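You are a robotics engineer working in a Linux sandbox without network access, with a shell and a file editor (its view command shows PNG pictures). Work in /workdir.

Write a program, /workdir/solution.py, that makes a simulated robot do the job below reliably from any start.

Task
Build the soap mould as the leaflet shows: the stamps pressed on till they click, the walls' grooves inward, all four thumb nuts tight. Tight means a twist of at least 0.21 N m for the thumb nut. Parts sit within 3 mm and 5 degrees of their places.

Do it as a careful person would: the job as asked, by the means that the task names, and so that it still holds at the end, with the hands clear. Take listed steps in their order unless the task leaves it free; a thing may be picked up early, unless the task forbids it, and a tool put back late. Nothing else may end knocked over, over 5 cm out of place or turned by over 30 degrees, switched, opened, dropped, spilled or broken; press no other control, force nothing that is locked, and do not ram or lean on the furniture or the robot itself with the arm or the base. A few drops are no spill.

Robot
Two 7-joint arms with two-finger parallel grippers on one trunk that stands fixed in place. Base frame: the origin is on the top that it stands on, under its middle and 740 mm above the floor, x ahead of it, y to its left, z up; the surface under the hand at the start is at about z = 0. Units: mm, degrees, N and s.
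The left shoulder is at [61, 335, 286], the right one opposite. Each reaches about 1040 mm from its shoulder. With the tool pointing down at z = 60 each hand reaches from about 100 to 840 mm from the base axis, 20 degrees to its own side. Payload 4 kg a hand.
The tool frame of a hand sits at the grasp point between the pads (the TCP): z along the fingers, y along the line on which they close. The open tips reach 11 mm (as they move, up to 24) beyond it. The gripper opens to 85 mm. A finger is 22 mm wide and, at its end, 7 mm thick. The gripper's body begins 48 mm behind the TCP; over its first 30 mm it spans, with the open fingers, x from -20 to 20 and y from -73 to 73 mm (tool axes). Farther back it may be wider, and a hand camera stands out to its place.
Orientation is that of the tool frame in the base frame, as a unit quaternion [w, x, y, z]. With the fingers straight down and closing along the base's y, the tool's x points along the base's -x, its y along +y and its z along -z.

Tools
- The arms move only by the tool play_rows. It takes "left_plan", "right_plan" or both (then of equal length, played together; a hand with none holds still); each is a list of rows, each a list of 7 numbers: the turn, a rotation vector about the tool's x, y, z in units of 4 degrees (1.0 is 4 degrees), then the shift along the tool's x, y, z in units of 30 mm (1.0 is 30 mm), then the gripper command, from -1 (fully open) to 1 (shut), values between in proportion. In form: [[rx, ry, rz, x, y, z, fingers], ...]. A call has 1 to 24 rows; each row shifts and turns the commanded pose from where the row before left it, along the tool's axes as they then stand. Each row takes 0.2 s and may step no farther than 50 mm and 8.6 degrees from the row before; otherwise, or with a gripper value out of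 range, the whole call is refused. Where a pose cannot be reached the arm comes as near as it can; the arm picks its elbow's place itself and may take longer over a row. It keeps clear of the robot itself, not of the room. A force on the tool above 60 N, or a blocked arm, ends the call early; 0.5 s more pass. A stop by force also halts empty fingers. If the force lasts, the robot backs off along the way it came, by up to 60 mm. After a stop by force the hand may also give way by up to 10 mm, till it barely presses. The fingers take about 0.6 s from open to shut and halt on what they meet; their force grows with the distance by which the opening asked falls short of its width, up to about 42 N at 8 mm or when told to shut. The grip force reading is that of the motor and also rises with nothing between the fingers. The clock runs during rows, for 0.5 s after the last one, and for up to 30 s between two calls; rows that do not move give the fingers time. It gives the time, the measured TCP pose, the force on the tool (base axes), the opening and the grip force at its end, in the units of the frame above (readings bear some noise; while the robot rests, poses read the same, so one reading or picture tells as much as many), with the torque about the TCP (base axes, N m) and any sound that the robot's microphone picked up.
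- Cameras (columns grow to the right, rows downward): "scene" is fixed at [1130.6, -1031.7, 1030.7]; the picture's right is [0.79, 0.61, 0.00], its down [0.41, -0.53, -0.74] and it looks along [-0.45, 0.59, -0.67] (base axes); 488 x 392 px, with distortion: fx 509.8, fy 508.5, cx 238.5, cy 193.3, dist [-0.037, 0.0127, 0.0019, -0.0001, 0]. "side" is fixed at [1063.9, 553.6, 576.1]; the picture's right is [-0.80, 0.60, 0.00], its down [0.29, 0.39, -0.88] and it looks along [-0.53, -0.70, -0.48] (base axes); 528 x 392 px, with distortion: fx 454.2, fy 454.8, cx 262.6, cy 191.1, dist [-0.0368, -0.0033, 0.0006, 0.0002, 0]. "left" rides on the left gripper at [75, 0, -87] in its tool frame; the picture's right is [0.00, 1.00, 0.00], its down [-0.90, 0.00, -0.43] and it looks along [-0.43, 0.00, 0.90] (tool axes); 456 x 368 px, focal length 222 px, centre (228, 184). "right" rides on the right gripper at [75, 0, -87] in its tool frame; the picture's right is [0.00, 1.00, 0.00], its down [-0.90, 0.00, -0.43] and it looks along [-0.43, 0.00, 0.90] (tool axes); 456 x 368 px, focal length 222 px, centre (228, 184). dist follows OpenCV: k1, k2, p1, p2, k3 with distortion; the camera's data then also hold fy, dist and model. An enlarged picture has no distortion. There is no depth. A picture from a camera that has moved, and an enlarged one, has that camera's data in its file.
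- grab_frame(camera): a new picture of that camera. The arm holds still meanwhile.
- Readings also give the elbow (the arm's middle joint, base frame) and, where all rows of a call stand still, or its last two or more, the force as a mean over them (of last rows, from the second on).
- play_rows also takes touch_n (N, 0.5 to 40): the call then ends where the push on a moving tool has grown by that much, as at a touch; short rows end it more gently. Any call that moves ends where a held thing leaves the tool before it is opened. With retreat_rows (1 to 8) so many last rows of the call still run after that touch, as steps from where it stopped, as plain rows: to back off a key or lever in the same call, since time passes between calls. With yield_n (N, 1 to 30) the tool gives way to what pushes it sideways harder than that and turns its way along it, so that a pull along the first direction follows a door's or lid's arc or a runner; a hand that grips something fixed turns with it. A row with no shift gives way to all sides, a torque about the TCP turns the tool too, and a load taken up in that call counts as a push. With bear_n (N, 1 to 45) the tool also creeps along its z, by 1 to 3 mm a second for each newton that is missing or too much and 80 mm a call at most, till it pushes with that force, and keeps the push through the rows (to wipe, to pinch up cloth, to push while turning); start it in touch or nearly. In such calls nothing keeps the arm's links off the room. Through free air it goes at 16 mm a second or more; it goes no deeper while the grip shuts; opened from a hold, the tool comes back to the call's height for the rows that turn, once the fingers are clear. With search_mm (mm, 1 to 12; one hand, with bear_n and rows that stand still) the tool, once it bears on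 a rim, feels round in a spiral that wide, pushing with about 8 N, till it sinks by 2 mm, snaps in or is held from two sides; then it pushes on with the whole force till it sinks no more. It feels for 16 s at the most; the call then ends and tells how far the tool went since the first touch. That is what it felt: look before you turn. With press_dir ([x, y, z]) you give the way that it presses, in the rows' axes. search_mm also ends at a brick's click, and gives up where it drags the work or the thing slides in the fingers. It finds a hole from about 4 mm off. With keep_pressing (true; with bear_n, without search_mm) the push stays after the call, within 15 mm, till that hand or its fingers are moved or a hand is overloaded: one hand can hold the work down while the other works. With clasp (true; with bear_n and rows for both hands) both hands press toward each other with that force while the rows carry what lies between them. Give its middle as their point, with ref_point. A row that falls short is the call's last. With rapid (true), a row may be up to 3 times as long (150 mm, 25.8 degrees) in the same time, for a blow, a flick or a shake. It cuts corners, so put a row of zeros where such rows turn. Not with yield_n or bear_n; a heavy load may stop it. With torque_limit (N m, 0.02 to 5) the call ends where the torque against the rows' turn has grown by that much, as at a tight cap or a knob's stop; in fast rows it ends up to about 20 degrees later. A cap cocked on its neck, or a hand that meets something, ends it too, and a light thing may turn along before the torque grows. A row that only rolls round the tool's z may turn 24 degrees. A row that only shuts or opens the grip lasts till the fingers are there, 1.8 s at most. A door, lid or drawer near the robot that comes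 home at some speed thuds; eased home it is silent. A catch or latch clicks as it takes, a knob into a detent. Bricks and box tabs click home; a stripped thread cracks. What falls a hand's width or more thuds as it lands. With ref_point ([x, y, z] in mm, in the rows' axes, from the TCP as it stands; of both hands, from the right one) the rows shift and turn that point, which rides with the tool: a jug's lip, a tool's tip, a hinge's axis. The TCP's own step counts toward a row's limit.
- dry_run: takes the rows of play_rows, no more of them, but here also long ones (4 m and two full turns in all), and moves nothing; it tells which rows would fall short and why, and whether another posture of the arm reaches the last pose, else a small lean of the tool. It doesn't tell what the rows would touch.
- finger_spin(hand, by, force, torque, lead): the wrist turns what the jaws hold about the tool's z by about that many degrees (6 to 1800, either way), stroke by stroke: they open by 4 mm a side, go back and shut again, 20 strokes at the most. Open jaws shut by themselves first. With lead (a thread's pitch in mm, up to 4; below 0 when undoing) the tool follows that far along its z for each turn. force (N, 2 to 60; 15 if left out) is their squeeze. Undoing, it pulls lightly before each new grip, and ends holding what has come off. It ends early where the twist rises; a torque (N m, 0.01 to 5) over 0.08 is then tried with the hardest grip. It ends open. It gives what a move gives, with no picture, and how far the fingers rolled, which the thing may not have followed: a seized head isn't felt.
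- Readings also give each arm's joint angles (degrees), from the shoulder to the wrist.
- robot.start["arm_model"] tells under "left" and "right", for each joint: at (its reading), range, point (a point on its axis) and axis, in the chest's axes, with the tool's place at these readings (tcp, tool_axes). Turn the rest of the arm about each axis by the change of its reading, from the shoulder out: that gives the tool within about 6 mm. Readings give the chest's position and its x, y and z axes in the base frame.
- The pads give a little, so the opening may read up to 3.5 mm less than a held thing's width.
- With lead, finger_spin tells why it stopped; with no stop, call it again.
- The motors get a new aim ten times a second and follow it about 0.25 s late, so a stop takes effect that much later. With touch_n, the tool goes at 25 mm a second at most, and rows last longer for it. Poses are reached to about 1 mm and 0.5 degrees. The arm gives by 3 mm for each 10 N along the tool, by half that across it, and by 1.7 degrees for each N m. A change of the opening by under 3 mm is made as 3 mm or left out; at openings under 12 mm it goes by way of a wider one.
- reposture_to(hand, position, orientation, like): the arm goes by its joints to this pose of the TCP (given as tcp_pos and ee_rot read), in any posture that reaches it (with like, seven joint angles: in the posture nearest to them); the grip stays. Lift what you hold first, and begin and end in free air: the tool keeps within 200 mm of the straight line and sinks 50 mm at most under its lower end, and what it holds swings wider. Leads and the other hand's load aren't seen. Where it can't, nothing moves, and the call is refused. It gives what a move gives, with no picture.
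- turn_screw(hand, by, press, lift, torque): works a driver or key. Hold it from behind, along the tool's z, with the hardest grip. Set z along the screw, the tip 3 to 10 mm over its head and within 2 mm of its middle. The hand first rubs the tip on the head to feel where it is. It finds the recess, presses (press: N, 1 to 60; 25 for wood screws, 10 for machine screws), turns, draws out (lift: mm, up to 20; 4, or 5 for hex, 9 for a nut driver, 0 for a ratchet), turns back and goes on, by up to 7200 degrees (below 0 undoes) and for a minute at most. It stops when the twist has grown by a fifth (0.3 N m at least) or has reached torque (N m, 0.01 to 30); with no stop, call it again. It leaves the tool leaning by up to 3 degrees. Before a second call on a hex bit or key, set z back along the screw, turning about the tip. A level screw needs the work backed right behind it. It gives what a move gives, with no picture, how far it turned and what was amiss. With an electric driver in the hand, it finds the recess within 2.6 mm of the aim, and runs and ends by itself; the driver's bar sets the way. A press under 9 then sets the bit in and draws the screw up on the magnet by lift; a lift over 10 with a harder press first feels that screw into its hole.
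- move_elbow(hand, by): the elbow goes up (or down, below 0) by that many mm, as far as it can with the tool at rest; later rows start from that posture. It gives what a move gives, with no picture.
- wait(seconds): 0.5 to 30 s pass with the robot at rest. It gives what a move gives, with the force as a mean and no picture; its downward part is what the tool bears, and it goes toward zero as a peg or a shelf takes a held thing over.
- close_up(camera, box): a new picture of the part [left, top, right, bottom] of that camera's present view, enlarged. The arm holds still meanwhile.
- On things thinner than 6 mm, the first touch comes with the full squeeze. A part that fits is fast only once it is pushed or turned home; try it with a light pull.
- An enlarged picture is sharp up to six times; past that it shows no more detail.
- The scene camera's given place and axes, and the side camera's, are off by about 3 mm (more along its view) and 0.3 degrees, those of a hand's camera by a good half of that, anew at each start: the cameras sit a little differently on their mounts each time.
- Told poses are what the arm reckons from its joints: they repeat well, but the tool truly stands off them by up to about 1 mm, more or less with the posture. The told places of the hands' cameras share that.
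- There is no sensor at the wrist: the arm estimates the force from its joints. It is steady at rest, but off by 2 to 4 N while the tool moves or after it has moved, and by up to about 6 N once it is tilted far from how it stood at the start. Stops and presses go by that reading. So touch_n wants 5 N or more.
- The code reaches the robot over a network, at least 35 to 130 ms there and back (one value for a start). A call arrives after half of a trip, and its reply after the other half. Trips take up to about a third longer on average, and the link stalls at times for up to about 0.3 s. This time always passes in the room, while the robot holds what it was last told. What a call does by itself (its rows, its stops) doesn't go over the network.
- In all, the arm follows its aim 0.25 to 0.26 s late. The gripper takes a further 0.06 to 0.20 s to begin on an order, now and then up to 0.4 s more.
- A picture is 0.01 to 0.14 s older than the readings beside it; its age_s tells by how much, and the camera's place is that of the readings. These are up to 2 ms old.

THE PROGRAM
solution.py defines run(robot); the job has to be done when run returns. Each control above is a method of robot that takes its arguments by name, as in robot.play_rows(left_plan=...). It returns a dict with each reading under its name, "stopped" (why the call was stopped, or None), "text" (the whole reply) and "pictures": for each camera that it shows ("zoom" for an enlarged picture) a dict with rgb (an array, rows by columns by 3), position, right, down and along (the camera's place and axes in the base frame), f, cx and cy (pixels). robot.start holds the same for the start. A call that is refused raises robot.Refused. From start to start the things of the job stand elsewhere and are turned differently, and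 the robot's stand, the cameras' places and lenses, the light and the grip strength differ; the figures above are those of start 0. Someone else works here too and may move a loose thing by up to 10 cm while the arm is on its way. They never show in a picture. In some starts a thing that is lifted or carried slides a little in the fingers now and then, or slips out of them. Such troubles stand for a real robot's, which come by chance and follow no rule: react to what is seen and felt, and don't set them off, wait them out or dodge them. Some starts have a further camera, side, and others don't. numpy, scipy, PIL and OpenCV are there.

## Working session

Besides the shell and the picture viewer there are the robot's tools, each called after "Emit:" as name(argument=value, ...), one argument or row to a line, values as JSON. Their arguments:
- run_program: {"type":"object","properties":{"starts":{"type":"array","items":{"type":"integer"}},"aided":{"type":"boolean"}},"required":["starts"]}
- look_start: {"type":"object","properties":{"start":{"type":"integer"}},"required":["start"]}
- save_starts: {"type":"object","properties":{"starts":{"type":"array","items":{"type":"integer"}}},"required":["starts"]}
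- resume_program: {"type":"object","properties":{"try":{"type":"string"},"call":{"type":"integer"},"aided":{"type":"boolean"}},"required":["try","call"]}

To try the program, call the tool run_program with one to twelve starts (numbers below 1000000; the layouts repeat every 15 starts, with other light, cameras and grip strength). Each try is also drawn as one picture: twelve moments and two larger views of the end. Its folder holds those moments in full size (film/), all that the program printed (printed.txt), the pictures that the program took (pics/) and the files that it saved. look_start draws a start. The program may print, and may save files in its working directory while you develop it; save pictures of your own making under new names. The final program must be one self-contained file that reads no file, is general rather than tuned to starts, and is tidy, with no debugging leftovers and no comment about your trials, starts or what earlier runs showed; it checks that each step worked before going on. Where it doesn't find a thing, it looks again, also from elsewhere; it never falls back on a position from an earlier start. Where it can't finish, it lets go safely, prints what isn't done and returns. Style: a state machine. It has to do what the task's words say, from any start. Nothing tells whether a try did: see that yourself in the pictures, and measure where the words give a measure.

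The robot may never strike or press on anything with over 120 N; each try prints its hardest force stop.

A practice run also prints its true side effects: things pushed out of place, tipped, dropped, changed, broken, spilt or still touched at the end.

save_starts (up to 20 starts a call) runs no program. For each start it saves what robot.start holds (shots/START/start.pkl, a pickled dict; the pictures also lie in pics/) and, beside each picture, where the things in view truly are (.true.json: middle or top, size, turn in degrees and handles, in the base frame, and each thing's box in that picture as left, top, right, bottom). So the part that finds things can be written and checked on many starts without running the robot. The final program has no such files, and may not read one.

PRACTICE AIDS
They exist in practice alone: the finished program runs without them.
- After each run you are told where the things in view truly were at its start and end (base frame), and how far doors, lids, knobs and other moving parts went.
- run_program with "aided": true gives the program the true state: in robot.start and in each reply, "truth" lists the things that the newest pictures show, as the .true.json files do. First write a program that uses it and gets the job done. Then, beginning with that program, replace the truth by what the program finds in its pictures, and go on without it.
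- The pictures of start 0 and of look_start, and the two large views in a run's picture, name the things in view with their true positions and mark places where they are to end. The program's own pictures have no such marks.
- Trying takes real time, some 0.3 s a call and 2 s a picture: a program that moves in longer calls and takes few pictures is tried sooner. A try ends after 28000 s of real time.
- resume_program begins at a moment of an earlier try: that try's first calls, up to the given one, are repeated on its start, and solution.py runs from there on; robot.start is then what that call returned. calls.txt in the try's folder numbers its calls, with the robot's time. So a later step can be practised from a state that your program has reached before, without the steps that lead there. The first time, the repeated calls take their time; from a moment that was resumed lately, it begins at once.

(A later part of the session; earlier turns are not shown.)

```bash
cd /workdir; cat src/55_finding.py src/60_grasps.py
```

```text
# ---------------------------------------------------------------- finding things in pictures

SEARCH_LOW, SEARCH_HIGH = np.array([-330.0, -640.0]), np.array([300.0, 600.0])


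def within_search(point, mat):
    spot = apply(inverse(mat), point)[:2]
    return (SEARCH_LOW < spot).all() and (spot < SEARCH_HIGH).all() and gap(point, [(LEAFLET_ZONE, mat @ LEAFLET_FOOT)]) > 0


def picture_lines(picture, shortest):
    """Both ends, in pixels, of each clear straight edge in a picture; the longest come first."""
    detector = cv2.createLineSegmentDetector(quant=1.0)
    images = (cv2.cvtColor(picture.rgb, cv2.COLOR_RGB2GRAY), np.clip(128 + 150 * picture.chroma[..., 0], 0, 255))
    found = [detector.detect(image.astype(np.uint8))[0] for image in images]
    lines = np.concatenate([np.zeros((0, 2, 2))] + [f.reshape(-1, 2, 2) for f in found if f is not None])
    lengths = np.linalg.norm(lines[:, 1] - lines[:, 0], axis=1)
    kept = []
    for line in lines[np.argsort(-lengths)[:(lengths > shortest).sum()]]:
        normal = unit(line[1] - line[0])[::-1] * (1, -1)
        clear = np.median(picture.edge_strength(np.linspace(*line, 9), normal)[0]) > 0.5 * CLEAR_EDGE
        if clear and not any(lies_along(line, other, 1.5) for other in kept):
            kept.append(line)
    return np.array(kept).reshape(-1, 2, 2)


def lies_along(line, other, tolerance):
    """Whether a line lies on another one, in a picture or in space."""
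    length, along = np.linalg.norm(other[1] - other[0]), unit(other[1] - other[0])
    shares = (line - other[0]) @ along
    return 0 < shares.mean() < length and np.linalg.norm(line - other[0] - shares[:, None] * along, axis=1).max() < tolerance


def at_height(picture, rays, heights):
    return picture.eye + rays * ((heights - picture.eye[2]) / np.minimum(rays[..., 2], -0.05))[..., None]


def box_marks(half, places, pictures):
    """For many poses of a box, how well (0 to 1) the pictures show its long edges and its short ones."""
    signs = np.array([np.insert(pair, axis, 0) for axis in range(3) for pair in itertools.product((-1, 1), repeat=2)])
    reach = (signs == 0) * half
    ends = [apply_each(places, signs * half + s * reach) for s in (-1, 1)]
    marks, counts = np.zeros((2, len(places), 12))
    for picture in pictures:
        eye = np.einsum("nji,nj->ni", places[:, :3, :3], picture.eye - places[:, :3, 3])
        facing = (eye[:, None] * signs > half + 20).any(-1)
        for edges, count in ((slice(0, 4), 14), (slice(4, 12), 3)):
            mark, seen = picture.line_marks(ends[0][:, edges], ends[1][:, edges], count)
            marks[:, edges] += mark * facing[:, edges]
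            counts[:, edges] += seen * facing[:, edges]
    return marks[:, :4].sum(1) / (counts[:, :4].sum(1) + 8), marks[:, 4:].sum(1) / (counts[:, 4:].sum(1) + 4)


def find_base(pictures):
    """The kit frame, either way round, from the edges of the base. None if it isn't seen."""
    half = np.array([*PLATE[1][:2], 0.0])
    places = []
    for picture in pictures:
        for a, b in at_height(picture, picture.rays(picture_lines(picture, 35)), PLATE[1][2]):
            if not 60 < np.linalg.norm(b - a) < 290:
                continue
            for axis, side in itertools.product((0, 1), (-1, 1)):
                frame = pose((a + b) / 2, turn(Z * (heading(b - a) - 90 * axis)))
                room = max(half[axis] - np.linalg.norm(b - a) / 2, 0) + 6
                places += [frame @ pose(np.roll([slide, side * half[1 - axis]], axis).tolist() + [0])
                           for slide in np.arange(-room, room, 2.5)]
    if not places:
        return None
    places = np.array(places)
    outlines = apply_each(places, np.array([(-1, -1, 0), (1, -1, 0), (1, 1, 0), (-1, 1, 0)]) * half)
    marks, counts = np.sum([p.line_marks(outlines, np.roll(outlines, 1, 1), 12) for p in pictures], 0)
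    tried, best = [], (0.45, None)
    for place in places[np.argsort(-np.sqrt(marks / (counts + 3)).sum(1))[:400]]:
        if len(tried) < 12 and all(np.linalg.norm(place[:3, 3] - other) > 6 for other in tried):
            tried.append(place[:3, 3])
            kit = fit_edges(BASE, shifted(place, -Z * PLATE[1][2]), pictures, reach=6, doubt=(8, 8, 1, 0.1, 0.1, 4))
            support, count = edge_support(BASE, kit, pictures, slack=2.5)
            best = max(best, (support * count / (count + 40), kit), key=lambda entry: entry[0])
    return best[1]


def measure_grey(lens, mat, pictures):
    """Takes the camera's colour cast from the grey mat."""
    spots = np.stack(np.meshgrid(np.arange(-105, 210, 8.0), np.arange(-385, 385, 8.0), MAT_TOP), -1).reshape(-1, 3)
    pixels = [picture.project(apply(mat, spots))[0] for picture in pictures]
    chroma = np.concatenate([lookup(p.chroma, where[p.holds(where)]) for p, where in zip(pictures, pixels)])
    for width in (0.25, 0.15, 0.08):
        near = np.linalg.norm(chroma - lens.grey, axis=1) < width
        if near.sum() > 50:
            lens.grey = np.median(chroma[near], 0)


def lift_line(picture, line, others):
    """The two likeliest places in space of a line in a picture, as the other pictures tell, with scores."""
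    rays = picture.rays(line)
    rough = at_height(picture, rays, np.full(2, 35.0))
    slopes = np.array([0, 0.02, -0.02, 0.04, -0.04, 0.06, -0.06, 0.09, -0.09, 0.13, -0.13, 0.18, -0.18, 0.25, -0.25])
    heights, slopes = (grid.ravel() for grid in np.meshgrid(np.arange(-2, 125, 2.0), slopes))
    rises = slopes * np.linalg.norm(rough[1] - rough[0]) / 2
    starts, ends = at_height(picture, rays[0], heights - rises), at_height(picture, rays[1], heights + rises)
    marks, counts = sum((np.array(other.line_marks(starts, ends, 6)) for other in others
                         if other.holds(other.project(rough)[0], -20).any()), np.zeros((2, len(rises))))
    score = marks / (counts + 5) - 0.25 * np.abs(slopes)
    first = score.argmax()
    second = (score * (np.abs(heights - heights[first]) > 8)).argmax()
    return [(score[index], np.array([starts[index], ends[index]])) for index in (first, second)]


def slab_lines(kinds, pictures, mat, known):
    """For each kind, edges in space that have its colour beside them and that no known shape explains."""
    lines = {kind: [] for kind in kinds}
    for picture in pictures:
        others = [p for p in pictures if 40 < np.linalg.norm(p.eye - picture.eye) < 420]
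        for line in picture_lines(picture, 30):
            beside = np.linspace(*line, 9) + np.array([-2.5, 2.5])[:, None, None] * unit(line[1] - line[0])[::-1] * (1, -1)
            fitting = [kind for kind in kinds if picture.tint(kind.colour, beside).mean(1).max() > 0.4]
            if fitting and within_search(at_height(picture, picture.rays(line.mean(0)), 35.0), mat):
                options = lift_line(picture, line, others)
                if options[0][1][:, 2].max() > 4 and not any(
                        shape.distance(apply(inverse(place), options[0][1])).max() < 3 for shape, place in known):
                    for kind, (score, ends) in itertools.product(fitting, options):
                        lines[kind].append((score * min(np.linalg.norm(ends[1] - ends[0]), 160) ** 0.5, ends))
    for kind in kinds:
        ranked, lines[kind] = sorted(lines[kind], key=lambda entry: -entry[0]), []
        for _, ends in ranked:
            if len(lines[kind]) < 50 and not any(lies_along(ends, other, 2.5) for other in lines[kind]):
                lines[kind].append(ends)
    return lines


def colour_share(kind, place, pictures, others=()):
    """How much of the surface of a placed part has the colour of its kind in the pictures."""
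    skin = kind.shape.skin(6.0 if kind.is_round else 9.0) * (0.97, 0.8, 0.9)
    marks = [np.zeros(1)]
    for picture in pictures:
        seen = apply(place, skin[~picture.misses(apply(place, skin), others)])
        marks.append(picture.tint(kind.colour, picture.project(seen)[0]))
    return np.concatenate(marks).mean()


def likelihood(half, places):
    """How likely (0 to 1) each pose of a slab is: most stand or lie flat on the mat or the table."""
    foot = places[:, 2, 3] - np.abs(places[:, 2, :3]) @ half
    return np.interp(foot, (-9, -5, 17, 28), (0, 1, 1, 0.7)) * (1 - 0.3 * np.abs(places[:, 2, 1] * places[:, 2, 2]))


def slab_guess(kind, a, b, pictures):
    """The likeliest pose of a slab that has the line from a to b as one of its long edges, with a score."""
    half = kind.shape.high
    room = half[0] - np.linalg.norm(b - a) / 2 + 8
    if room < 0:
        return 0.0, None
    along = unit(b - a)
    across = unit(np.cross(Z, along))
    frame = pose((a + b) / 2, np.column_stack([along, across, np.cross(along, across)]))
    places = np.array([frame @ spun(X * roll) @ pose((0, side * half[1], -half[2]))
                       for roll in range(0, 360, 10) for side in (-1, 1)])
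    middles = places[:, :3, 3]
    tints = sum(p.tint(kind.colour, p.project(middles[:, None] + np.linspace(a - b, b - a, 5) * 0.4)[0]).mean(1) for p in pictures)
    seen = sum(p.holds(p.project(middles)[0]) for p in pictures)
    score = (box_marks(np.array([half[0] - room + 8, *half[1:]]), places, pictures)[0]
             * np.minimum(2 * tints / (seen + 0.1), 1) * likelihood(half, places))
    if score.max() < 0.12:
        return 0.0, None
    places = np.array([place @ pose(X * slide) for place in places[np.argsort(-score)[:3]]
                       for slide in np.arange(-room, room + 1, 1.5)])
    long_edges, short_edges = box_marks(half, places, pictures)
    score = (long_edges + 0.7 * short_edges) * likelihood(half, places)
    return score.max(), places[score.argmax()]


def fit_slab(kind, guess, pictures, others, ways=1):
    """Fits a slab to the pictures, in so many of the ways round that it could lie. Gives its edge support and pose."""
    def ranked(place, slack):
        fits = [(edge_support(kind.shape, place @ flip, pictures, others, slack)[0], place @ flip) for flip in HALF_TURNS]
        return sorted(fits, key=lambda fit: -fit[0])

    def refined(place):
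        for reach, slack in ((3, 0.75), (1.5, 0.4)):
            place = fit_edges(kind.shape, place, pictures, others, reach, (5, 3, 3, 6, 2, 2), rounds=5)
            support, place = ranked(place, slack)[0]
        return support, place

    return max((refined(place) for _, place in ranked(guess, 1.5)[:ways]), key=lambda fit: fit[0])


def right_way_up(kind, place, pictures, others):
    """The pose, turned over if the pictures show the part's cue on its other side, or if either side may be up."""
    def evidence(option):
        return sum((edge_marks(kind.cue, option, picture, others, 0.5)[0] - chance).sum() for picture in pictures)

    if kind.cue is None:
        return max((place @ twin for twin in kind.twins), key=lambda option: option[2, 2])
    chance = 0.52 if kind.is_round else 0.32
    return max(place, place @ pose(Z * (kind.shape.low + kind.shape.high)) @ HALF_TURNS[1], key=evidence)


def views_of(point, pictures, margin=-40):
    return [picture for picture in pictures if picture.holds(picture.project(point)[0], margin)]


def find_slabs(wanted, pictures, mat, known):
    """Poses for the slabs wanted (a count for each kind), as a list of kind and pose."""
    guesses = []
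    for kind, lines in slab_lines([kind for kind in SLABS if wanted[kind]], pictures, mat, known).items():
        guesses += [(*slab_guess(kind, a, b, views_of((a + b) / 2, pictures)), kind) for a, b in lines]
    guesses = sorted((guess for guess in guesses if guess[0] > 0.3), key=lambda guess: -guess[0])
    fits, tried = [], []
    for _, guess, kind in guesses:
        alike = [place for other, place in tried if other is kind]
        if len(alike) >= 6 + 6 * wanted[kind] or any(np.linalg.norm(guess[:3, 3] - place[:3, 3]) < 4 for place in alike):
            continue
        views = views_of(guess[:3, 3], pictures)
        _, place = fit_slab(kind, guess, views, [(RACKS, mat)])
        tried.append((kind, guess))
        support, count = edge_support(kind.shape, place, views, known, 0.8)
        support *= count / (count + 60) * math.sqrt(likelihood(kind.shape.high, place[None])[0])
        fits.append((support + 0.5 * min(colour_share(kind, place, views, known), 0.8), kind, place))
    found = []
    for score, kind, place in sorted(fits, key=lambda fit: -fit[0]):
        placed = [*known, *((other.shape, where) for other, where in found)]
        if (score > 0.8 and sum(other is kind for other, _ in found) < wanted[kind]
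                and shape_gap(kind.shape, place, placed) > -2.5
                and all(np.linalg.norm(place[:3, 3] - where[:3, 3]) > 8 for _, where in placed)):
            found.append((kind, place))
    return found


def round_spots(colour, pictures, mat, known):
    """Where the pictures agree on a stamp-sized patch just above a known shape: strength and place, best first.

    Brass glares white from some sides, so standing out from the ground counts as much as having the colour.
    """
    cells = np.stack(np.meshgrid(*(np.arange(a, b, 3.0) for a, b in zip(SEARCH_LOW, SEARCH_HIGH)), indexing="ij"), -1)
    heights = np.arange(4.0, 112.0, 4.0)
    votes, views = np.zeros((2, len(heights), *cells.shape[:2]), np.float32)
    for picture in pictures:
        pixels = np.stack(np.meshgrid(*map(np.arange, picture.size)), -1)
        radius = 15 * picture.focal / picture.eye[2]
        marks = (picture.tint(colour, pixels) + picture.contrast(2.2 * radius)).astype(np.float32) / 2
        for shape, place in known:
            if shape in (STAMP, NUT):
                middle, depth = picture.project(place[:3, 3])
                marks[np.linalg.norm(pixels - middle, axis=2) < 15 * picture.focal / max(depth, 100)] = 0
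        patch = cv2.GaussianBlur(marks, (0, 0), 0.5 * radius) - cv2.GaussianBlur(marks, (0, 0), 1.5 * radius)
        layers = np.dstack([patch, np.ones_like(patch)])
        view = np.array([[picture.focal, 0, picture.centre[0]], [0, picture.focal, picture.centre[1]], [0, 0, 1]])
        view = view @ (inverse(picture.camera) @ mat)[:3]
        for level, height in enumerate(heights):
            grid = np.array([[0, 3, SEARCH_LOW[0]], [3, 0, SEARCH_LOW[1]], [0, 0, height], [0, 0, 1]])
            vote, seen = cv2.split(cv2.warpPerspective(layers, view @ grid, cells.shape[1::-1],
                                                       flags=cv2.INTER_LINEAR | cv2.WARP_INVERSE_MAP))
            votes[level] += vote
            views[level] += seen
    score = votes / (views + 1.5) * (views > 1.5)
    level, row, column = np.nonzero(score > 0.035)
    spots = apply(mat, np.column_stack([cells[row, column], heights[level]]))
    gaps = np.min([shape.distance(apply(inverse(place), spots)) for shape, place in known], 0)
    strengths = score[level, row, column] * (gaps > 3) * (gaps < 19)
    while strengths.any():
        spot = spots[strengths.argmax()]
        if within_search(spot, mat):
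            yield strengths.max(), spot
        strengths *= np.linalg.norm((spots - spot) * (1, 1, 0.5), axis=1) > 22


def spread_directions(count):
    z = 1 - 2 * np.arange(count) / (count - 1)
    angles = np.arange(count) * np.pi * (3 - math.sqrt(5))
    return np.column_stack([np.sqrt(1 - z ** 2) * np.cos(angles), np.sqrt(1 - z ** 2) * np.sin(angles), z])


def round_guesses(kind, middle, reach, pictures, others):
    """The likeliest few poses of a round part near a point, by its edges and the colour within them."""
    shifts = np.stack(np.meshgrid(*[np.arange(-reach, reach + 1, 1.5)] * 2, np.arange(-3 - reach, reach + 4, 2.0)), -1).reshape(-1, 3)
    pictures = [picture for picture in pictures if not picture.misses(middle[None], others)[0]]
    moves = [(picture.project(middle + shifts)[0] - picture.project(middle)[0])[:, None] for picture in pictures]
    guesses = []
    for axis in spread_directions(140):
        place = pose(middle, turn(swing(Z, axis)))
        marks, count = np.zeros(len(shifts)), 10
        for picture, move in zip(pictures, moves):
            points, tangents = (half[::2] for half in kind.shape.edges(apply(inverse(place), picture.eye)))
            pixels, ahead, within = picture.project(apply(place, [points, points + 0.1 * tangents, 0.9 * points]))[0]
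            marks += (picture.marks(pixels + move, ahead - pixels) + 0.5 * picture.tint(kind.colour, within + move)).sum(1)
            count += len(pixels)
        guesses.append((marks.max() / count, shifted(place, shifts[marks.argmax()])))
    kept = []
    for _, place in sorted(guesses, key=lambda guess: -guess[0]):
        if len(kept) < 3 and all(abs(place[:3, 2] @ other[:3, 2]) < 0.9 for other in kept):
            kept.append(place)
    return kept


def round_score(kind, place, pictures, others):
    """The edge support of a round part, less if it rests on nothing or is a stamp that lacks its colour."""
    if gap(place[:3, 3], others) < 2.5:
        return 0.0
    afloat = np.clip(abs(shape_gap(kind.shape, place, others)) - 1.5, 0, 6)
    pale = kind in STAMPS and colour_share(kind, place, pictures, others) < 0.25
    return edge_support(kind.shape, place, pictures, others)[0] - 0.04 * afloat - 0.5 * pale


def fit_round(kinds, middle, pictures, others, guesses=()):
    """The best fit of a stamp or nut near a point: its score, kind and pose."""
    coarse, fits = [picture.coarse(middle, 1.0) for picture in pictures], []
    for reach in (3, 7.5):
        for kind in kinds:
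            for guess in [*guesses, *round_guesses(kind, middle, reach, coarse, others)]:
                guess = fit_edges(kind.shape, guess, coarse, others, 2.5, (4, 4, 4, 15, 15, 0.1), rounds=4)
                for flip in HALF_TURNS[:2]:
                    place = fit_edges(kind.shape, guess @ flip, pictures, others, 1.5, (3, 3, 3, 8, 8, 0.1), rounds=4)
                    fits.append((round_score(kind, place, pictures, others), kind, place))
        score, kind, place = max(fits, key=lambda fit: fit[0])
        if score > 0.68:
            break
    axis = place[:3, 2]
    return score, kind, pose(place[:3, 3], turn(Z * heading(axis)) @ turn(Y * angle_between(Z, axis)))


def look_alikes(kind):
    return [other for other in (*STAMPS, NUTS) if other.colour == kind.colour]


def find_rounds(wanted, pictures, mat, known, empty):
    """Poses for the stamps and nuts wanted (a count for each kind), as a list of kind and pose.

    Fits count less near the points that a close look has found empty.
    """
    found = []
    for first in reversed(STAMPS):
        kinds = [kind for kind in look_alikes(first) if wanted[kind]]
        count, fits = sum(wanted[kind] for kind in kinds), []
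        others = [*known, *((kind.shape, place) for kind, place in found)]
        for strength, middle in itertools.islice(round_spots(first.colour, pictures, mat, others), count and count + 8):
            score, kind, place = fit_round(kinds, middle, views_of(middle, pictures, 5), others)
            if score > 0.22:
                doubts = sum(np.linalg.norm(place[:3, 3] - point) < 15 for point in empty)
                fits = distinct([*fits, (score + 2 * strength - 0.12 * doubts, kind, place)], count)
            if sum(fit[0] > 1 for fit in fits) == count:
                break
        found += [(kind, place) for score, kind, place in fits if score > 0.6]
    return found


def distinct(fits, count):
    """The best so many of the fits (score, kind and pose) that are not of the same thing."""
    kept = []
    for fit in sorted(fits, key=lambda fit: -fit[0]):
        if all(np.linalg.norm(fit[2][:3, 3] - other[2][:3, 3]) > 12 for other in kept):
            kept.append(fit)
    return kept[:count]


def even_weights(ways):
    """Weights under which the few edges that run across a picture count as much as those that run down it."""
    across = np.abs(ways[:, 0]) > np.abs(ways[:, 1])
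    return (across / (across.sum() + 2) + ~across / ((~across).sum() + 2)) / 2


def slips(tool, opening, pitch_step, shift_step):
    """The turns between the pads, and the shifts along them, that a held part may have made."""
    pivot = tool @ pose(Z * (tip_reach(opening) - 8))
    shifts = np.stack(np.meshgrid(np.arange(-12, 12.1, shift_step), 0, np.arange(-9, 16, shift_step)), -1)
    return ([pivot @ spun(Y * pitch) @ inverse(pivot) for pitch in np.arange(-42, 43, pitch_step)],
            shifts.reshape(-1, 3) @ tool[:3, :3].T)


def slipped_places(kind, expected, picture, turns, shifts, others=()):
    """The likeliest few poses of a held part after one of the turns and one of the shifts."""
    coarse, guesses = picture.coarse(expected[:3, 3], 1 / np.linalg.norm(shifts[1] - shifts[0])), []
    for place in turns @ expected:
        points, tangents = seen_edges(kind.shape, place, picture, others)
        ways = np.subtract(*coarse.project(apply(place, [points + 0.1 * tangents, points]))[0])
        scores = coarse.marks(coarse.project(apply(place, points) + shifts[:, None])[0], ways) @ even_weights(ways)
        guesses.append((scores.max(), shifted(place, shifts[scores.argmax()])))
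    return [place for _, place in sorted(guesses, key=lambda guess: -guess[0])[:5]]


def fit_between_pads(kind, guess, picture, doubt):
    """Fits a held part, which the pads leave free only to slide along them and to turn about their line of closing."""
    picture.jaw_margin = -2.5
    closing = np.abs(picture.tool[:3, 1] @ guess[:3, :3]).round()
    return fit_edges(kind.shape, guess, [picture], (), 1.5, np.r_[1 - closing, closing] * doubt + 0.01)


def fit_held(kind, expected, picture):
    """Where a held part is, even if it has slipped: its edge support and its pose."""
    def fit(guess):
        place = fit_between_pads(kind, guess, picture, (2, 2, 2, 3, 3, 3))
        marks, normals = edge_marks(kind.shape, place, picture, (), 0.5)
        return 0.4 + (marks - 0.4) @ even_weights(normals), place

    near = fit(expected)
    guesses = slipped_places(kind, expected, picture, *slips(picture.tool, picture.opening, 1.5, 0.7))
    far = max(map(fit, guesses), key=lambda entry: entry[0])
    return far if far[0] > near[0] + (0.05 if kind.is_round else 0.12) else near


def fit_from_side(kind, expected, tool, opening, picture):
    """Where a slab is that the hand in the picture holds: its edge support and its pose."""
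    hand = [(gripper_shape(round(opening)), tool)]
    closing = np.abs(tool[:3, 1] @ expected[:3, :3]).round()
    doubt = np.r_[3 - 2.5 * closing, 0.3 + 3 * closing]
    places = [fit_edges(kind.shape, guess, [picture], hand, 2.5, doubt)
              for guess in slipped_places(kind, expected, picture, *slips(tool, opening, 1.0, 1.2), hand)]
    return max(((edge_support(kind.shape, place, [picture], hand, 0.6)[0], place) for place in places),
               key=lambda entry: entry[0])


def edge_shift(shape, before, after, picture):
    """How far, in mm across the view, the edges of a shape move at most between two poses."""
    points, tangents = seen_edges(shape, before, picture, ())
    pixels, normals, scale, _ = edge_geometry(points, tangents, before, picture)
    return np.abs(((picture.project(apply(after, points))[0] - pixels) * normals).sum(1) / scale).max(initial=0)

# ---------------------------------------------------------------- grasps

PAD_HALF_WIDTH = 11.0
STEEPEST_SEATING = 50.0
LEAST_ROOM = 0.8


@dataclasses.dataclass(frozen=True, eq=False)
class Grasp:
    """The tool's pose in a part's frame, the part's width there, and a cost for how poor a hold it is."""

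    tool: np.ndarray
    width: float
    cost: float = 0.0

    @property
    def can_seat(self):
        """Whether the hand comes from far enough above the part to put it into the mould."""
        return angle_between(self.tool[:3, 2], -Z) < STEEPEST_SEATING

    def taken_at(self, tool):
        """This grasp as it comes out if the fingers shut a little off it: the pads centre and square the part."""
        return Grasp(nudged(self.tool, step_between(self.tool, tool) * (1, 0, 1, 0, 1, 0)), self.width)


def rim_grasp(shape, tilt, depth):
    """A pinch across a disc in which the pads reach just so far past its middle plane."""
    width, rotation = 2 * shape.high[0], turn(Y * tilt) @ DOWN
    corner = np.array([np.interp(tilt, [0, 15, 30, 45, 60, 90], [PAD_HALF_WIDTH, 6, 2.5, 0, -2.5, -6]), 0, -depth])
    return pose(corner - rotation @ (-PAD_HALF_WIDTH, 0, tip_reach(width)), rotation), width


def rim_grasps(shape):
    for tilt, (depth, cost), flip in itertools.product(range(0, 91, 15), ((7, 0), (4.3, 3), (2.8, 12)), HALF_TURNS[:2]):
        tool, width = rim_grasp(shape, tilt, depth)
        yield flip @ tool, width, cost + 0.3 * min(tilt, 45)


def slab_grasps(shape):
    offsets = [offset for offset in range(-80, 81, 20) if abs(offset) < shape.high[0] - 15]
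    for roll in (0, 90, 180, 270):
        across, height = shape.high[1:] if roll % 180 == 0 else shape.high[:0:-1]
        deepest = min(2 * height - 1.7, 19)
        depths = [deepest, *(depth for depth in (13, 7, 4, 3) if depth < deepest - 3)]
        for depth, offset, tilt in itertools.product(depths, offsets, (0, -15, 15, -30, 30)):
            rotation = turn(Y * tilt) @ DOWN
            tip = np.array([offset, 0, height - depth + PAD_HALF_WIDTH * abs(rotation[2, 0])])
            if depth > abs(tilt) / 4:
                yield (spun(X * roll) @ pose(tip - rotation[:, 2] * tip_reach(2 * across), rotation), 2 * across,
                       40 * (1 - depth / deepest) + 0.3 * abs(offset) + 0.8 * abs(tilt))


@functools.cache
def grasps_of(kind):
    options = rim_grasps(kind.shape) if kind.is_round else slab_grasps(kind.shape)
    ends_in_view = pose(X * (0 if kind.is_round else -4))
    return [Grasp(tool @ roll @ ends_in_view, width, cost) for tool, width, cost in options for roll in HALF_TURNS[::2]]


@functools.cache
def gripper_points(opening):
    """Points on the fingers, and fewer on the rest of the hand."""
    shape = gripper_shape(opening)
    fine, rough = shape.skin(4.0), shape.skin(12.0)
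    fine = fine[(fine[:, 2] > -40) & (shape.distance(fine) > -0.5)]
    return fine, rough[(rough[:, 2] <= -40) & (shape.distance(rough) > -0.5)]


def gripper_gap(tools, opening, obstacles):
    """How near the gripper comes to the obstacles in any of the poses."""
    fingers, rest = gripper_points(round(2 * opening) / 2)
    room = gap(apply_each(tools, fingers), obstacles)
    if room < -2:
        return room
    for rods in (apply(place, ROD_POINTS) for shape, place in obstacles if shape is BASE):
        room = min(room, gap(rods, [(gripper_shape(round(opening)), tool) for tool in tools]) - 6)
    return min(room, gap(apply_each(tools, rest), obstacles) - 4)


def crowding(room, least):
    """A cost for having little room, endless under the least."""
    return math.inf if room < least else 2.0 * max(5 - room, 0)
```

```bash
cd /workdir; cat src/70_worker.py src/80_planning.py
```

```text
# ---------------------------------------------------------------- moving among the things

FOREARM_RADIUS = 50.0
FINGER_ROW = 228.0
LOOSE_THINGS_TOP = MAT_TOP + 45
VIEW_TURNS = np.array([pose(rotation=tool_rotation(yaw, turn(Z * way) @ X * lean))
                       for yaw in range(0, 360, 15)
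                       for lean, way in [(0, 0), *itertools.product((12, 24, 36), range(0, 360, 45))]])
VIEW_RAYS = unit(list(itertools.product((0.05, -0.17, -0.45), (0, -0.45, 0.45), (1,))))


@dataclasses.dataclass
class Hold:
    """A part in a hand, with counts of how often its way was planned and its seat tried."""

    part: Part
    grasp: Grasp
    plans: int = 0
    tries: int = 0


class Worker(Hand):
    """A hand that knows the scene and the other hand, and keeps clear of both."""

    def __init__(self, link, name):
        super().__init__(link, name)
        self.scene = self.other = self.hold = None
        self.rest_pose = pose((330, self.arm.side * 620, 350), tool_rotation(self.arm.side * 130))

    def obstacles(self, *left_out):
        held = [worker.hold.part for worker in (self, self.other) if worker.hold]
        things = [*self.scene.obstacles(*left_out, *held), (gripper_shape(round(self.other.opening)), self.other.tool)]
        if self.other.hold and self.other.hold.part not in left_out:
            things.append((self.other.hold.part.kind.shape, self.other.held_place))
        return things

    @property
    def held_place(self):
        return self.tool @ inverse(self.hold.grasp.tool)

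    def arm_gap(self, tools, obstacles):
        _, elbows, wrists, _ = self.arm.solve(np.asarray(tools), SWIVELS[0])
        return gap(np.linspace(wrists, elbows, 6), obstacles, 2 * FOREARM_RADIUS) - FOREARM_RADIUS

    def room(self, tools, wary=False):
        """How near the arm, the hand and what it holds come to anything in any of the poses.

        If wary, it allows for loose things having been moved and for the held one hanging lower.
        """
        obstacles, points = self.obstacles(), apply_each(tools, gripper_shape(round(self.opening)).skin(12.0))
        if self.hold:
            shape = self.hold.part.kind.shape
            held = apply_each(tools @ inverse(self.hold.grasp.tool), shape.skin(10.0))
            points = np.concatenate([points, held, held - wary * Z * (5 + 0.3 * shape.high[0])], 1)
        return min(gap(points, obstacles), self.arm_gap(tools, obstacles), points[..., 2].min() - wary * LOOSE_THINGS_TOP)

    def check_grip(self):
        if self.hold and self.opening < max(self.hold.grasp.width - 5, 1.5):
            name, self.hold = self.hold.part.kind.name, None
            raise Setback(f"the {name} left the fingers")

    def move(self, poses, **options):
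        """Plays the poses and tells whether that went through without a stop."""
        reply = self.play(poses, **options)
        self.check_grip()
        return not reply["stopped"]

    def route(self, goal, least=14):
        """The lowest clear way to the goal that is easy for the arm: up, across or round the shoulder, and down."""
        start, routes = self.tool, []
        tight = min(self.room([start]), self.room([goal]), 4.0) - 1
        easy = min(self.arm.slack([start, goal]), 8) - 3
        for height in [0, *np.arange(min(start[2, 3], goal[2, 3]) + 30, 520, 30)]:
            up, over = (shifted(end, Z * max(height - end[2, 3], 0)) for end in (start, goal))
            change = self.yaw_change(up, over)
            for across in (glide, self.arm.sweep):
                if (self.room([up, *across(up, over, change, 22)], wary=True) > least
                        and self.room(glide(start, up, 0, 22) + glide(over, goal, 0, 22)) > tight):
                    routes.append([*glide(start, up, 0), up, *across(up, over, change), over, *glide(over, goal, 0)])
                    if self.arm.slack(routes[-1]) > easy:
                        return routes[-1]
        if routes:
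            return max(routes, key=self.arm.slack)
        if least > 4:
            return self.route(goal, least - 5)
        raise NoWay(f"the {self.name} hand has no clear way")

    def travel(self, goal):
        for attempt in range(3):
            if attempt == 2:
                self.reposture(goal)
            if not self.move(self.route(goal), rest=1):
                raise Setback(f"the {self.name} hand was stopped on its way")
            if max(self.miss(goal)) < 3:
                return
        raise Setback(f"the {self.name} hand fell short")

    def reposture(self, goal):
        """Brings the arm, high above the table, into the posture that suits the goal, or else into that of rest."""
        start, end = (shifted(end, Z * max(self.rest_pose[2, 3] - end[2, 3], 0)) for end in (self.tool, goal))
        self.move(glide(self.tool, start))
        for end in (end, self.rest_pose, start):
            joints, _, _, slack = self.arm.solve(end, SWIVELS[0])
            x, y, z, w = Rotation.from_matrix(end[:3, :3]).as_quat()
            if slack > 0:
                with contextlib.suppress(Setback):
                    self.link.call("reposture_to", hand=self.name, position=end[:3, 3].tolist(),
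                                   orientation=[w, x, y, z], like=joints.tolist())
                    return

    def feel_to(self, goal, force=8.0):
        """Goes slowly and straight to the goal, and tells whether it got there without a touch."""
        return self.move(glide(self.tool, goal, step=20), touch_n=force)

    def reach_in(self, goal):
        """Like feel_to, but a touch has to be felt twice at the same place to count."""
        while True:
            before = self.miss(goal)[0]
            if self.feel_to(goal) or self.miss(goal)[0] < 1.5:
                return True
            if before - self.miss(goal)[0] < 5:
                return False
            self.play(glide(self.tool, backed(self.tool, 3)))

    def settle(self, goal, span=15.0, tolerance=0.45):
        """Works the last error out of the sticking joints, for things that reach span mm from the TCP."""
        for _ in range(3):
            error = step_between(self.tool, goal)
            if np.linalg.norm(error[:3] * (1, 1, 0.4)) + span * np.radians(np.linalg.norm(error[3:])) < tolerance:
                break
            self.move([nudged(goal, np.array([1, 1, 0.3, 0.2, 0.2, 0.4]) * size) for size in (1.5, -1.2, 0.8, -0.5, 0.2, 0)])

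    def close_on(self, part, grasp):
        self.open_to(0)
        if not grasp.width - 3.5 < self.opening < grasp.width + 2:
            raise Setback(f"the fingers missed the {part.kind.name}")
        self.hold = Hold(part, grasp)

    def let_go(self, opening, way):
        """Opens, and draws the hand back along a way till it is in free air."""
        if self.hold:
            self.hold.part.place, self.hold = self.held_place, None
        self.open_to(opening)
        self.withdraw(way)

    def withdraw(self, way, least=30):
        lengths = np.arange(least, 200, 15)
        length = next((length for length in lengths if self.room([shifted(self.tool, way * length)]) > 14), lengths[-1])
        goal = shifted(self.tool, way * length)
        if not (self.feel_to(goal, 15) or self.feel_to(goal, 25)):
            raise Setback(f"the {self.name} hand is caught")

    def park(self):
        if self.miss(self.rest_pose)[0] > 10:
            self.travel(self.rest_pose)

    def vantage(self, points, direction, distance, weight=1.0, rays=VIEW_RAYS):
        """A pose from which the camera sees the points from about that direction, and its cost."""
        middle = points.mean(0)
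        aims = self.lens.mount[:3, 3] + distance * rays
        tools = np.array([pose(middle) @ VIEW_TURNS @ pose(-aim) for aim in aims]).reshape(-1, 4, 4)
        eyes = unit(apply_each(tools, self.lens.mount[None, :3, 3])[:, 0] - middle)
        pixels = self.lens.pixels((points - tools[:, None, :3, 3]) @ tools[:, :3, :3])
        unseen = ((pixels < 8) | (pixels > (self.lens.size[0] - 8, FINGER_ROW))).any(-1).mean(1)
        rolls = self.arm.solve(tools, SWIVELS[0])[0][:, 6]
        costs = (weight * np.degrees(np.arccos(np.clip(eyes @ unit(direction), -1, 1))) + 40 * unseen
                 + 0.3 * np.degrees(np.arccos(np.clip(-tools[:, 2, 2], -1, 1))) + self.arm.strain(tools)
                 + 0.04 * np.abs(rolls - self.read("joint angles")[6]))
        costs[tools[:, 0, 3] < self.arm.shoulder[0] + 20] = math.inf
        cost, best = cheapest(costs, lambda index: 0 if self.room([tools[index]], wary=True) > 18 else math.inf)
        return cost, None if best is None else tools[best]

    def look_at(self, points, direction, distance):
        _, tool = self.vantage(points, direction, distance)
        if tool is None:
            raise NoWay(f"the {self.name} hand finds no place to look from")
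        self.travel(tool)
        return self.picture_of(points)

# ---------------------------------------------------------------- planning

APPROACH = 45.0
FINGER_ROOMS = ((16, 0), (11, 4), (7, 10), (3.5, 25))
RELEASE_ROOMS = ((14, 0), (8, 3))
HAND_OVER_COST = 70.0
MEETING_TURNS = Rotation.random(1500, random_state=0).as_matrix()
MEETING_PLACES = list(itertools.product((0, 110), (-130, 0, 130), (200, 290)))


def lean_of(tools):
    return np.degrees(np.arccos(np.clip(-np.asarray(tools)[..., 2, 2], -1, 1)))


def widest_opening(tools, width, rooms, obstacles, least=LEAST_ROOM):
    """The best opening with which the fingers can pass through the poses, with its cost."""
    closed = crowding(gripper_gap(tools[:1], width, obstacles), least)
    best = (math.inf, None)
    for room, cost in rooms:
        if closed + cost < best[0]:
            cost += max(closed, crowding(gripper_gap(tools, width + room, obstacles), least))
            best = min(best, (cost, width + room), key=lambda option: option[0])
    return best


def plan_release(worker, part, grasp, places, costs=0.0):
    """Of the places, the best to lower a held part to: its cost, its index, the tool's pose and the opening.

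    With the part already in the hand, the finger tips may come down on what lies beside it.
    """
    twins, least = part.kind.twins, -2.0 if worker.hold else LEAST_ROOM
    tools = np.array([place @ twin @ grasp.tool for place in places for twin in twins])
    costs = np.repeat(costs + np.zeros(len(places)), len(twins)) + worker.arm.strain(tools) + 0.2 * lean_of(tools)
    costs += 0.5 * worker.arm.strain(pose(Z * 80) @ tools) + 0.01 * np.abs(worker.arm.solve(tools, SWIVELS[0])[0][:, 6])
    obstacles, openings = worker.scene.obstacles(part), {}

    def surcharge(index):
        way = [tools[index], backed(tools[index], 15), backed(tools[index], 35), shifted(tools[index], Z * 25)]
        cost, openings[index] = widest_opening(way, grasp.width, RELEASE_ROOMS, obstacles, least)
        return cost + crowding(worker.arm_gap(way, obstacles), 5)

    cost, best = cheapest(costs, surcharge)
    return (cost, None, None, None) if best is None else (cost, best // len(twins), tools[best], openings[best])


def plan_seating(worker, part, grasp):
    """The best free seat for a part in this grasp: its cost, the seat, the tool's pose there and the opening."""
    seats = worker.scene.free_seats(part.kind)
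    if not grasp.can_seat:
        return math.inf, None, None, None
    places = [worker.scene.kit @ shifted(seat, Z * part.kind.halt) for seat in seats]
    cost, index, tool, opening = plan_release(worker, part, grasp, places)
    return cost, None if index is None else seats[index], tool, opening


def plan_setting_down(worker):
    """The tool's pose and opening for laying a held part back, or on a free place on the mat."""
    part, scene = worker.hold.part, worker.scene
    shape, obstacles = part.kind.shape, worker.scene.obstacles(part)
    places = [part.place] if part.seat is None else []
    for x, y, flip in itertools.product(range(-80, 200, 30), range(-360, 361, 30), (0, 90, 180, 270)):
        for yaw in (0,) if part.kind.is_round else (0, 90, 180, 270):
            place = spun(Z * yaw) @ spun(X * flip)
            extent = corners(shape, place)
            place = scene.mat @ shifted(place, (x, y, MAT_TOP - extent[:, 2].min()))
            steady = np.ptp(extent[:, :2], axis=0).min() > max(0.25 * np.ptp(extent[:, 2]), 16 * part.kind.is_round)
            outline = apply(inverse(scene.mat), corners(shape, place))[:, :2]
            if steady and (outline > MAT_LOW[:2]).all() and (outline < MAT_HIGH[:2]).all():
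                if shape_gap(shape, place, obstacles[2:]) > 18:
                    places.append(place)
    costs = np.array([20 * (place is not part.place) + 0.3 * angle_between(place[:3, 2], Z) for place in places])
    for lift in (0, 4, 10, 20):
        _, _, tool, opening = plan_release(worker, part, worker.hold.grasp, pose(Z * lift) @ places, costs)
        if tool is not None:
            return tool, opening
    raise Setback(f"there is no place to lay the {part.kind.name} down")


def passing_room(giver, receiver):
    """How near two grippers come to each other while one takes a part from the other."""
    relative = inverse(giver.tool) @ receiver.tool
    holding, opened = ([(gripper_shape(round(giver.width + room)), np.eye(4))] for room in (0, RELEASE_ROOMS[0][0]))
    room = gripper_gap([relative], receiver.width, holding)
    if room > 0:
        room = min(room, gripper_gap([backed(relative, back) for back in (0, 20, 45)], receiver.width + 12, holding),
                   gripper_gap([pose(Z * back) @ relative for back in (0, 20, 45)], receiver.width, opened))
    return room


def best_second_grasp(kind, giver, seating_cost):
    """The best way to take a part from the giver's grasp: its cost, the grasp, and the twin that it counts from."""
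    options = [(grasp, twin) for grasp in grasps_of(kind) for twin in kind.twins
               if grasp.can_seat and (not kind.is_round or angle_between(grasp.tool[:3, 2], -Z) < 20)]

    def surcharge(index):
        grasp, twin = options[index]
        cost = 2 * crowding(passing_room(giver, Grasp(twin @ grasp.tool, grasp.width)), 2)
        return cost if cost == math.inf else cost + seating_cost(grasp)

    cost, best = cheapest([grasp.cost for grasp, _ in options], surcharge)
    return (cost, None, None) if best is None else (cost, *options[best])


def plan_pick(part, workers, jitter):
    """The worker, the part's pose as the grasp counts it, the grasp and the opening; None if there is no way."""
    kind, openings = part.kind, {}
    twins = kind.twins if kind.is_round else HALF_TURNS[:1]
    options = list(itertools.product(workers, twins, grasps_of(kind)))
    tools = np.array([part.place @ twin @ grasp.tool for _, twin, grasp in options])
    costs = np.concatenate([worker.arm.strain(share) + worker.arm.strain(share @ pose(-Z * APPROACH))
                            for worker, share in zip(workers, np.split(tools, len(workers)))])
    costs += np.where(lean_of(tools) < 55, 0.4 * lean_of(tools), math.inf) + jitter(len(options))
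    costs += [grasp.cost + HAND_OVER_COST * (not grasp.can_seat) + 10 * (worker is not workers[0]) for worker, _, grasp in options]
    obstacles = workers[0].scene.obstacles(part)

    @functools.cache
    def seating_cost(worker, grasp):
        return plan_seating(worker, part, grasp)[0]

    @functools.cache
    def onward_cost(worker, grasp):
        if seating_cost(worker, grasp) < math.inf:
            return seating_cost(worker, grasp)
        cost = best_second_grasp(kind, grasp, functools.partial(seating_cost, worker.other))[0]
        return min(cost, 200) + HAND_OVER_COST * grasp.can_seat

    def surcharge(index):
        worker, _, grasp = options[index]
        way = [backed(tools[index], back) for back in (0, 12, 28, APPROACH)]
        cost, openings[index] = widest_opening(way, grasp.width, FINGER_ROOMS, obstacles)
        if cost < math.inf:
            cost += crowding(worker.arm_gap(way, obstacles), 5)
        return cost if cost == math.inf else cost + onward_cost(worker, grasp)

    _, best = cheapest(costs, surcharge)
    if best is None:
        return None
    worker, twin, grasp = options[best]
    return worker, part.place @ twin, grasp, openings[best]


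def plan_meeting(giver, grasp, jitter):
    """Where to hold a part so that the other hand can take it in the grasp; None if there is no such pose."""
    receiver, part = giver.other, giver.hold.part
    places = np.tile(np.eye(4), (len(MEETING_PLACES), len(MEETING_TURNS), 1, 1))
    places[..., :3, :3], places[..., :3, 3] = MEETING_TURNS, apply(giver.scene.kit, MEETING_PLACES)[:, None]
    places = places.reshape(-1, 4, 4)
    costs = 0.05 * places[:, 2, 3] + jitter(len(places))
    for worker, tool in ((giver, giver.hold.grasp.tool), (receiver, grasp.tool)):
        tools = places @ tool
        costs += (worker.arm.strain(tools) + worker.arm.strain(tools @ pose(-Z * 110))
                  + 0.004 * lean_of(tools) ** 2 + 15 * (1 + worker.arm.side * tools[:, 1, 2]))
    obstacles = giver.scene.obstacles(part)

    def surcharge(index):
        room, arms = shape_gap(part.kind.shape, places[index], obstacles), []
        for worker, held in ((giver, giver.hold.grasp), (receiver, grasp)):
            way = [backed(places[index] @ held.tool, back) for back in (0, 55, 110)]
            room = min(room, gripper_gap(way, held.width + 14, obstacles), worker.arm_gap(way, obstacles))
            arms.append(np.linspace(*worker.arm.solve(way[0], SWIVELS[0])[1:3], 5))
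        return 0 if room > 20 and np.linalg.norm(arms[0][:, None] - arms[1], axis=-1).min() > 200 else math.inf

    _, best = cheapest(costs, surcharge)
    return None if best is None else places[best]
```

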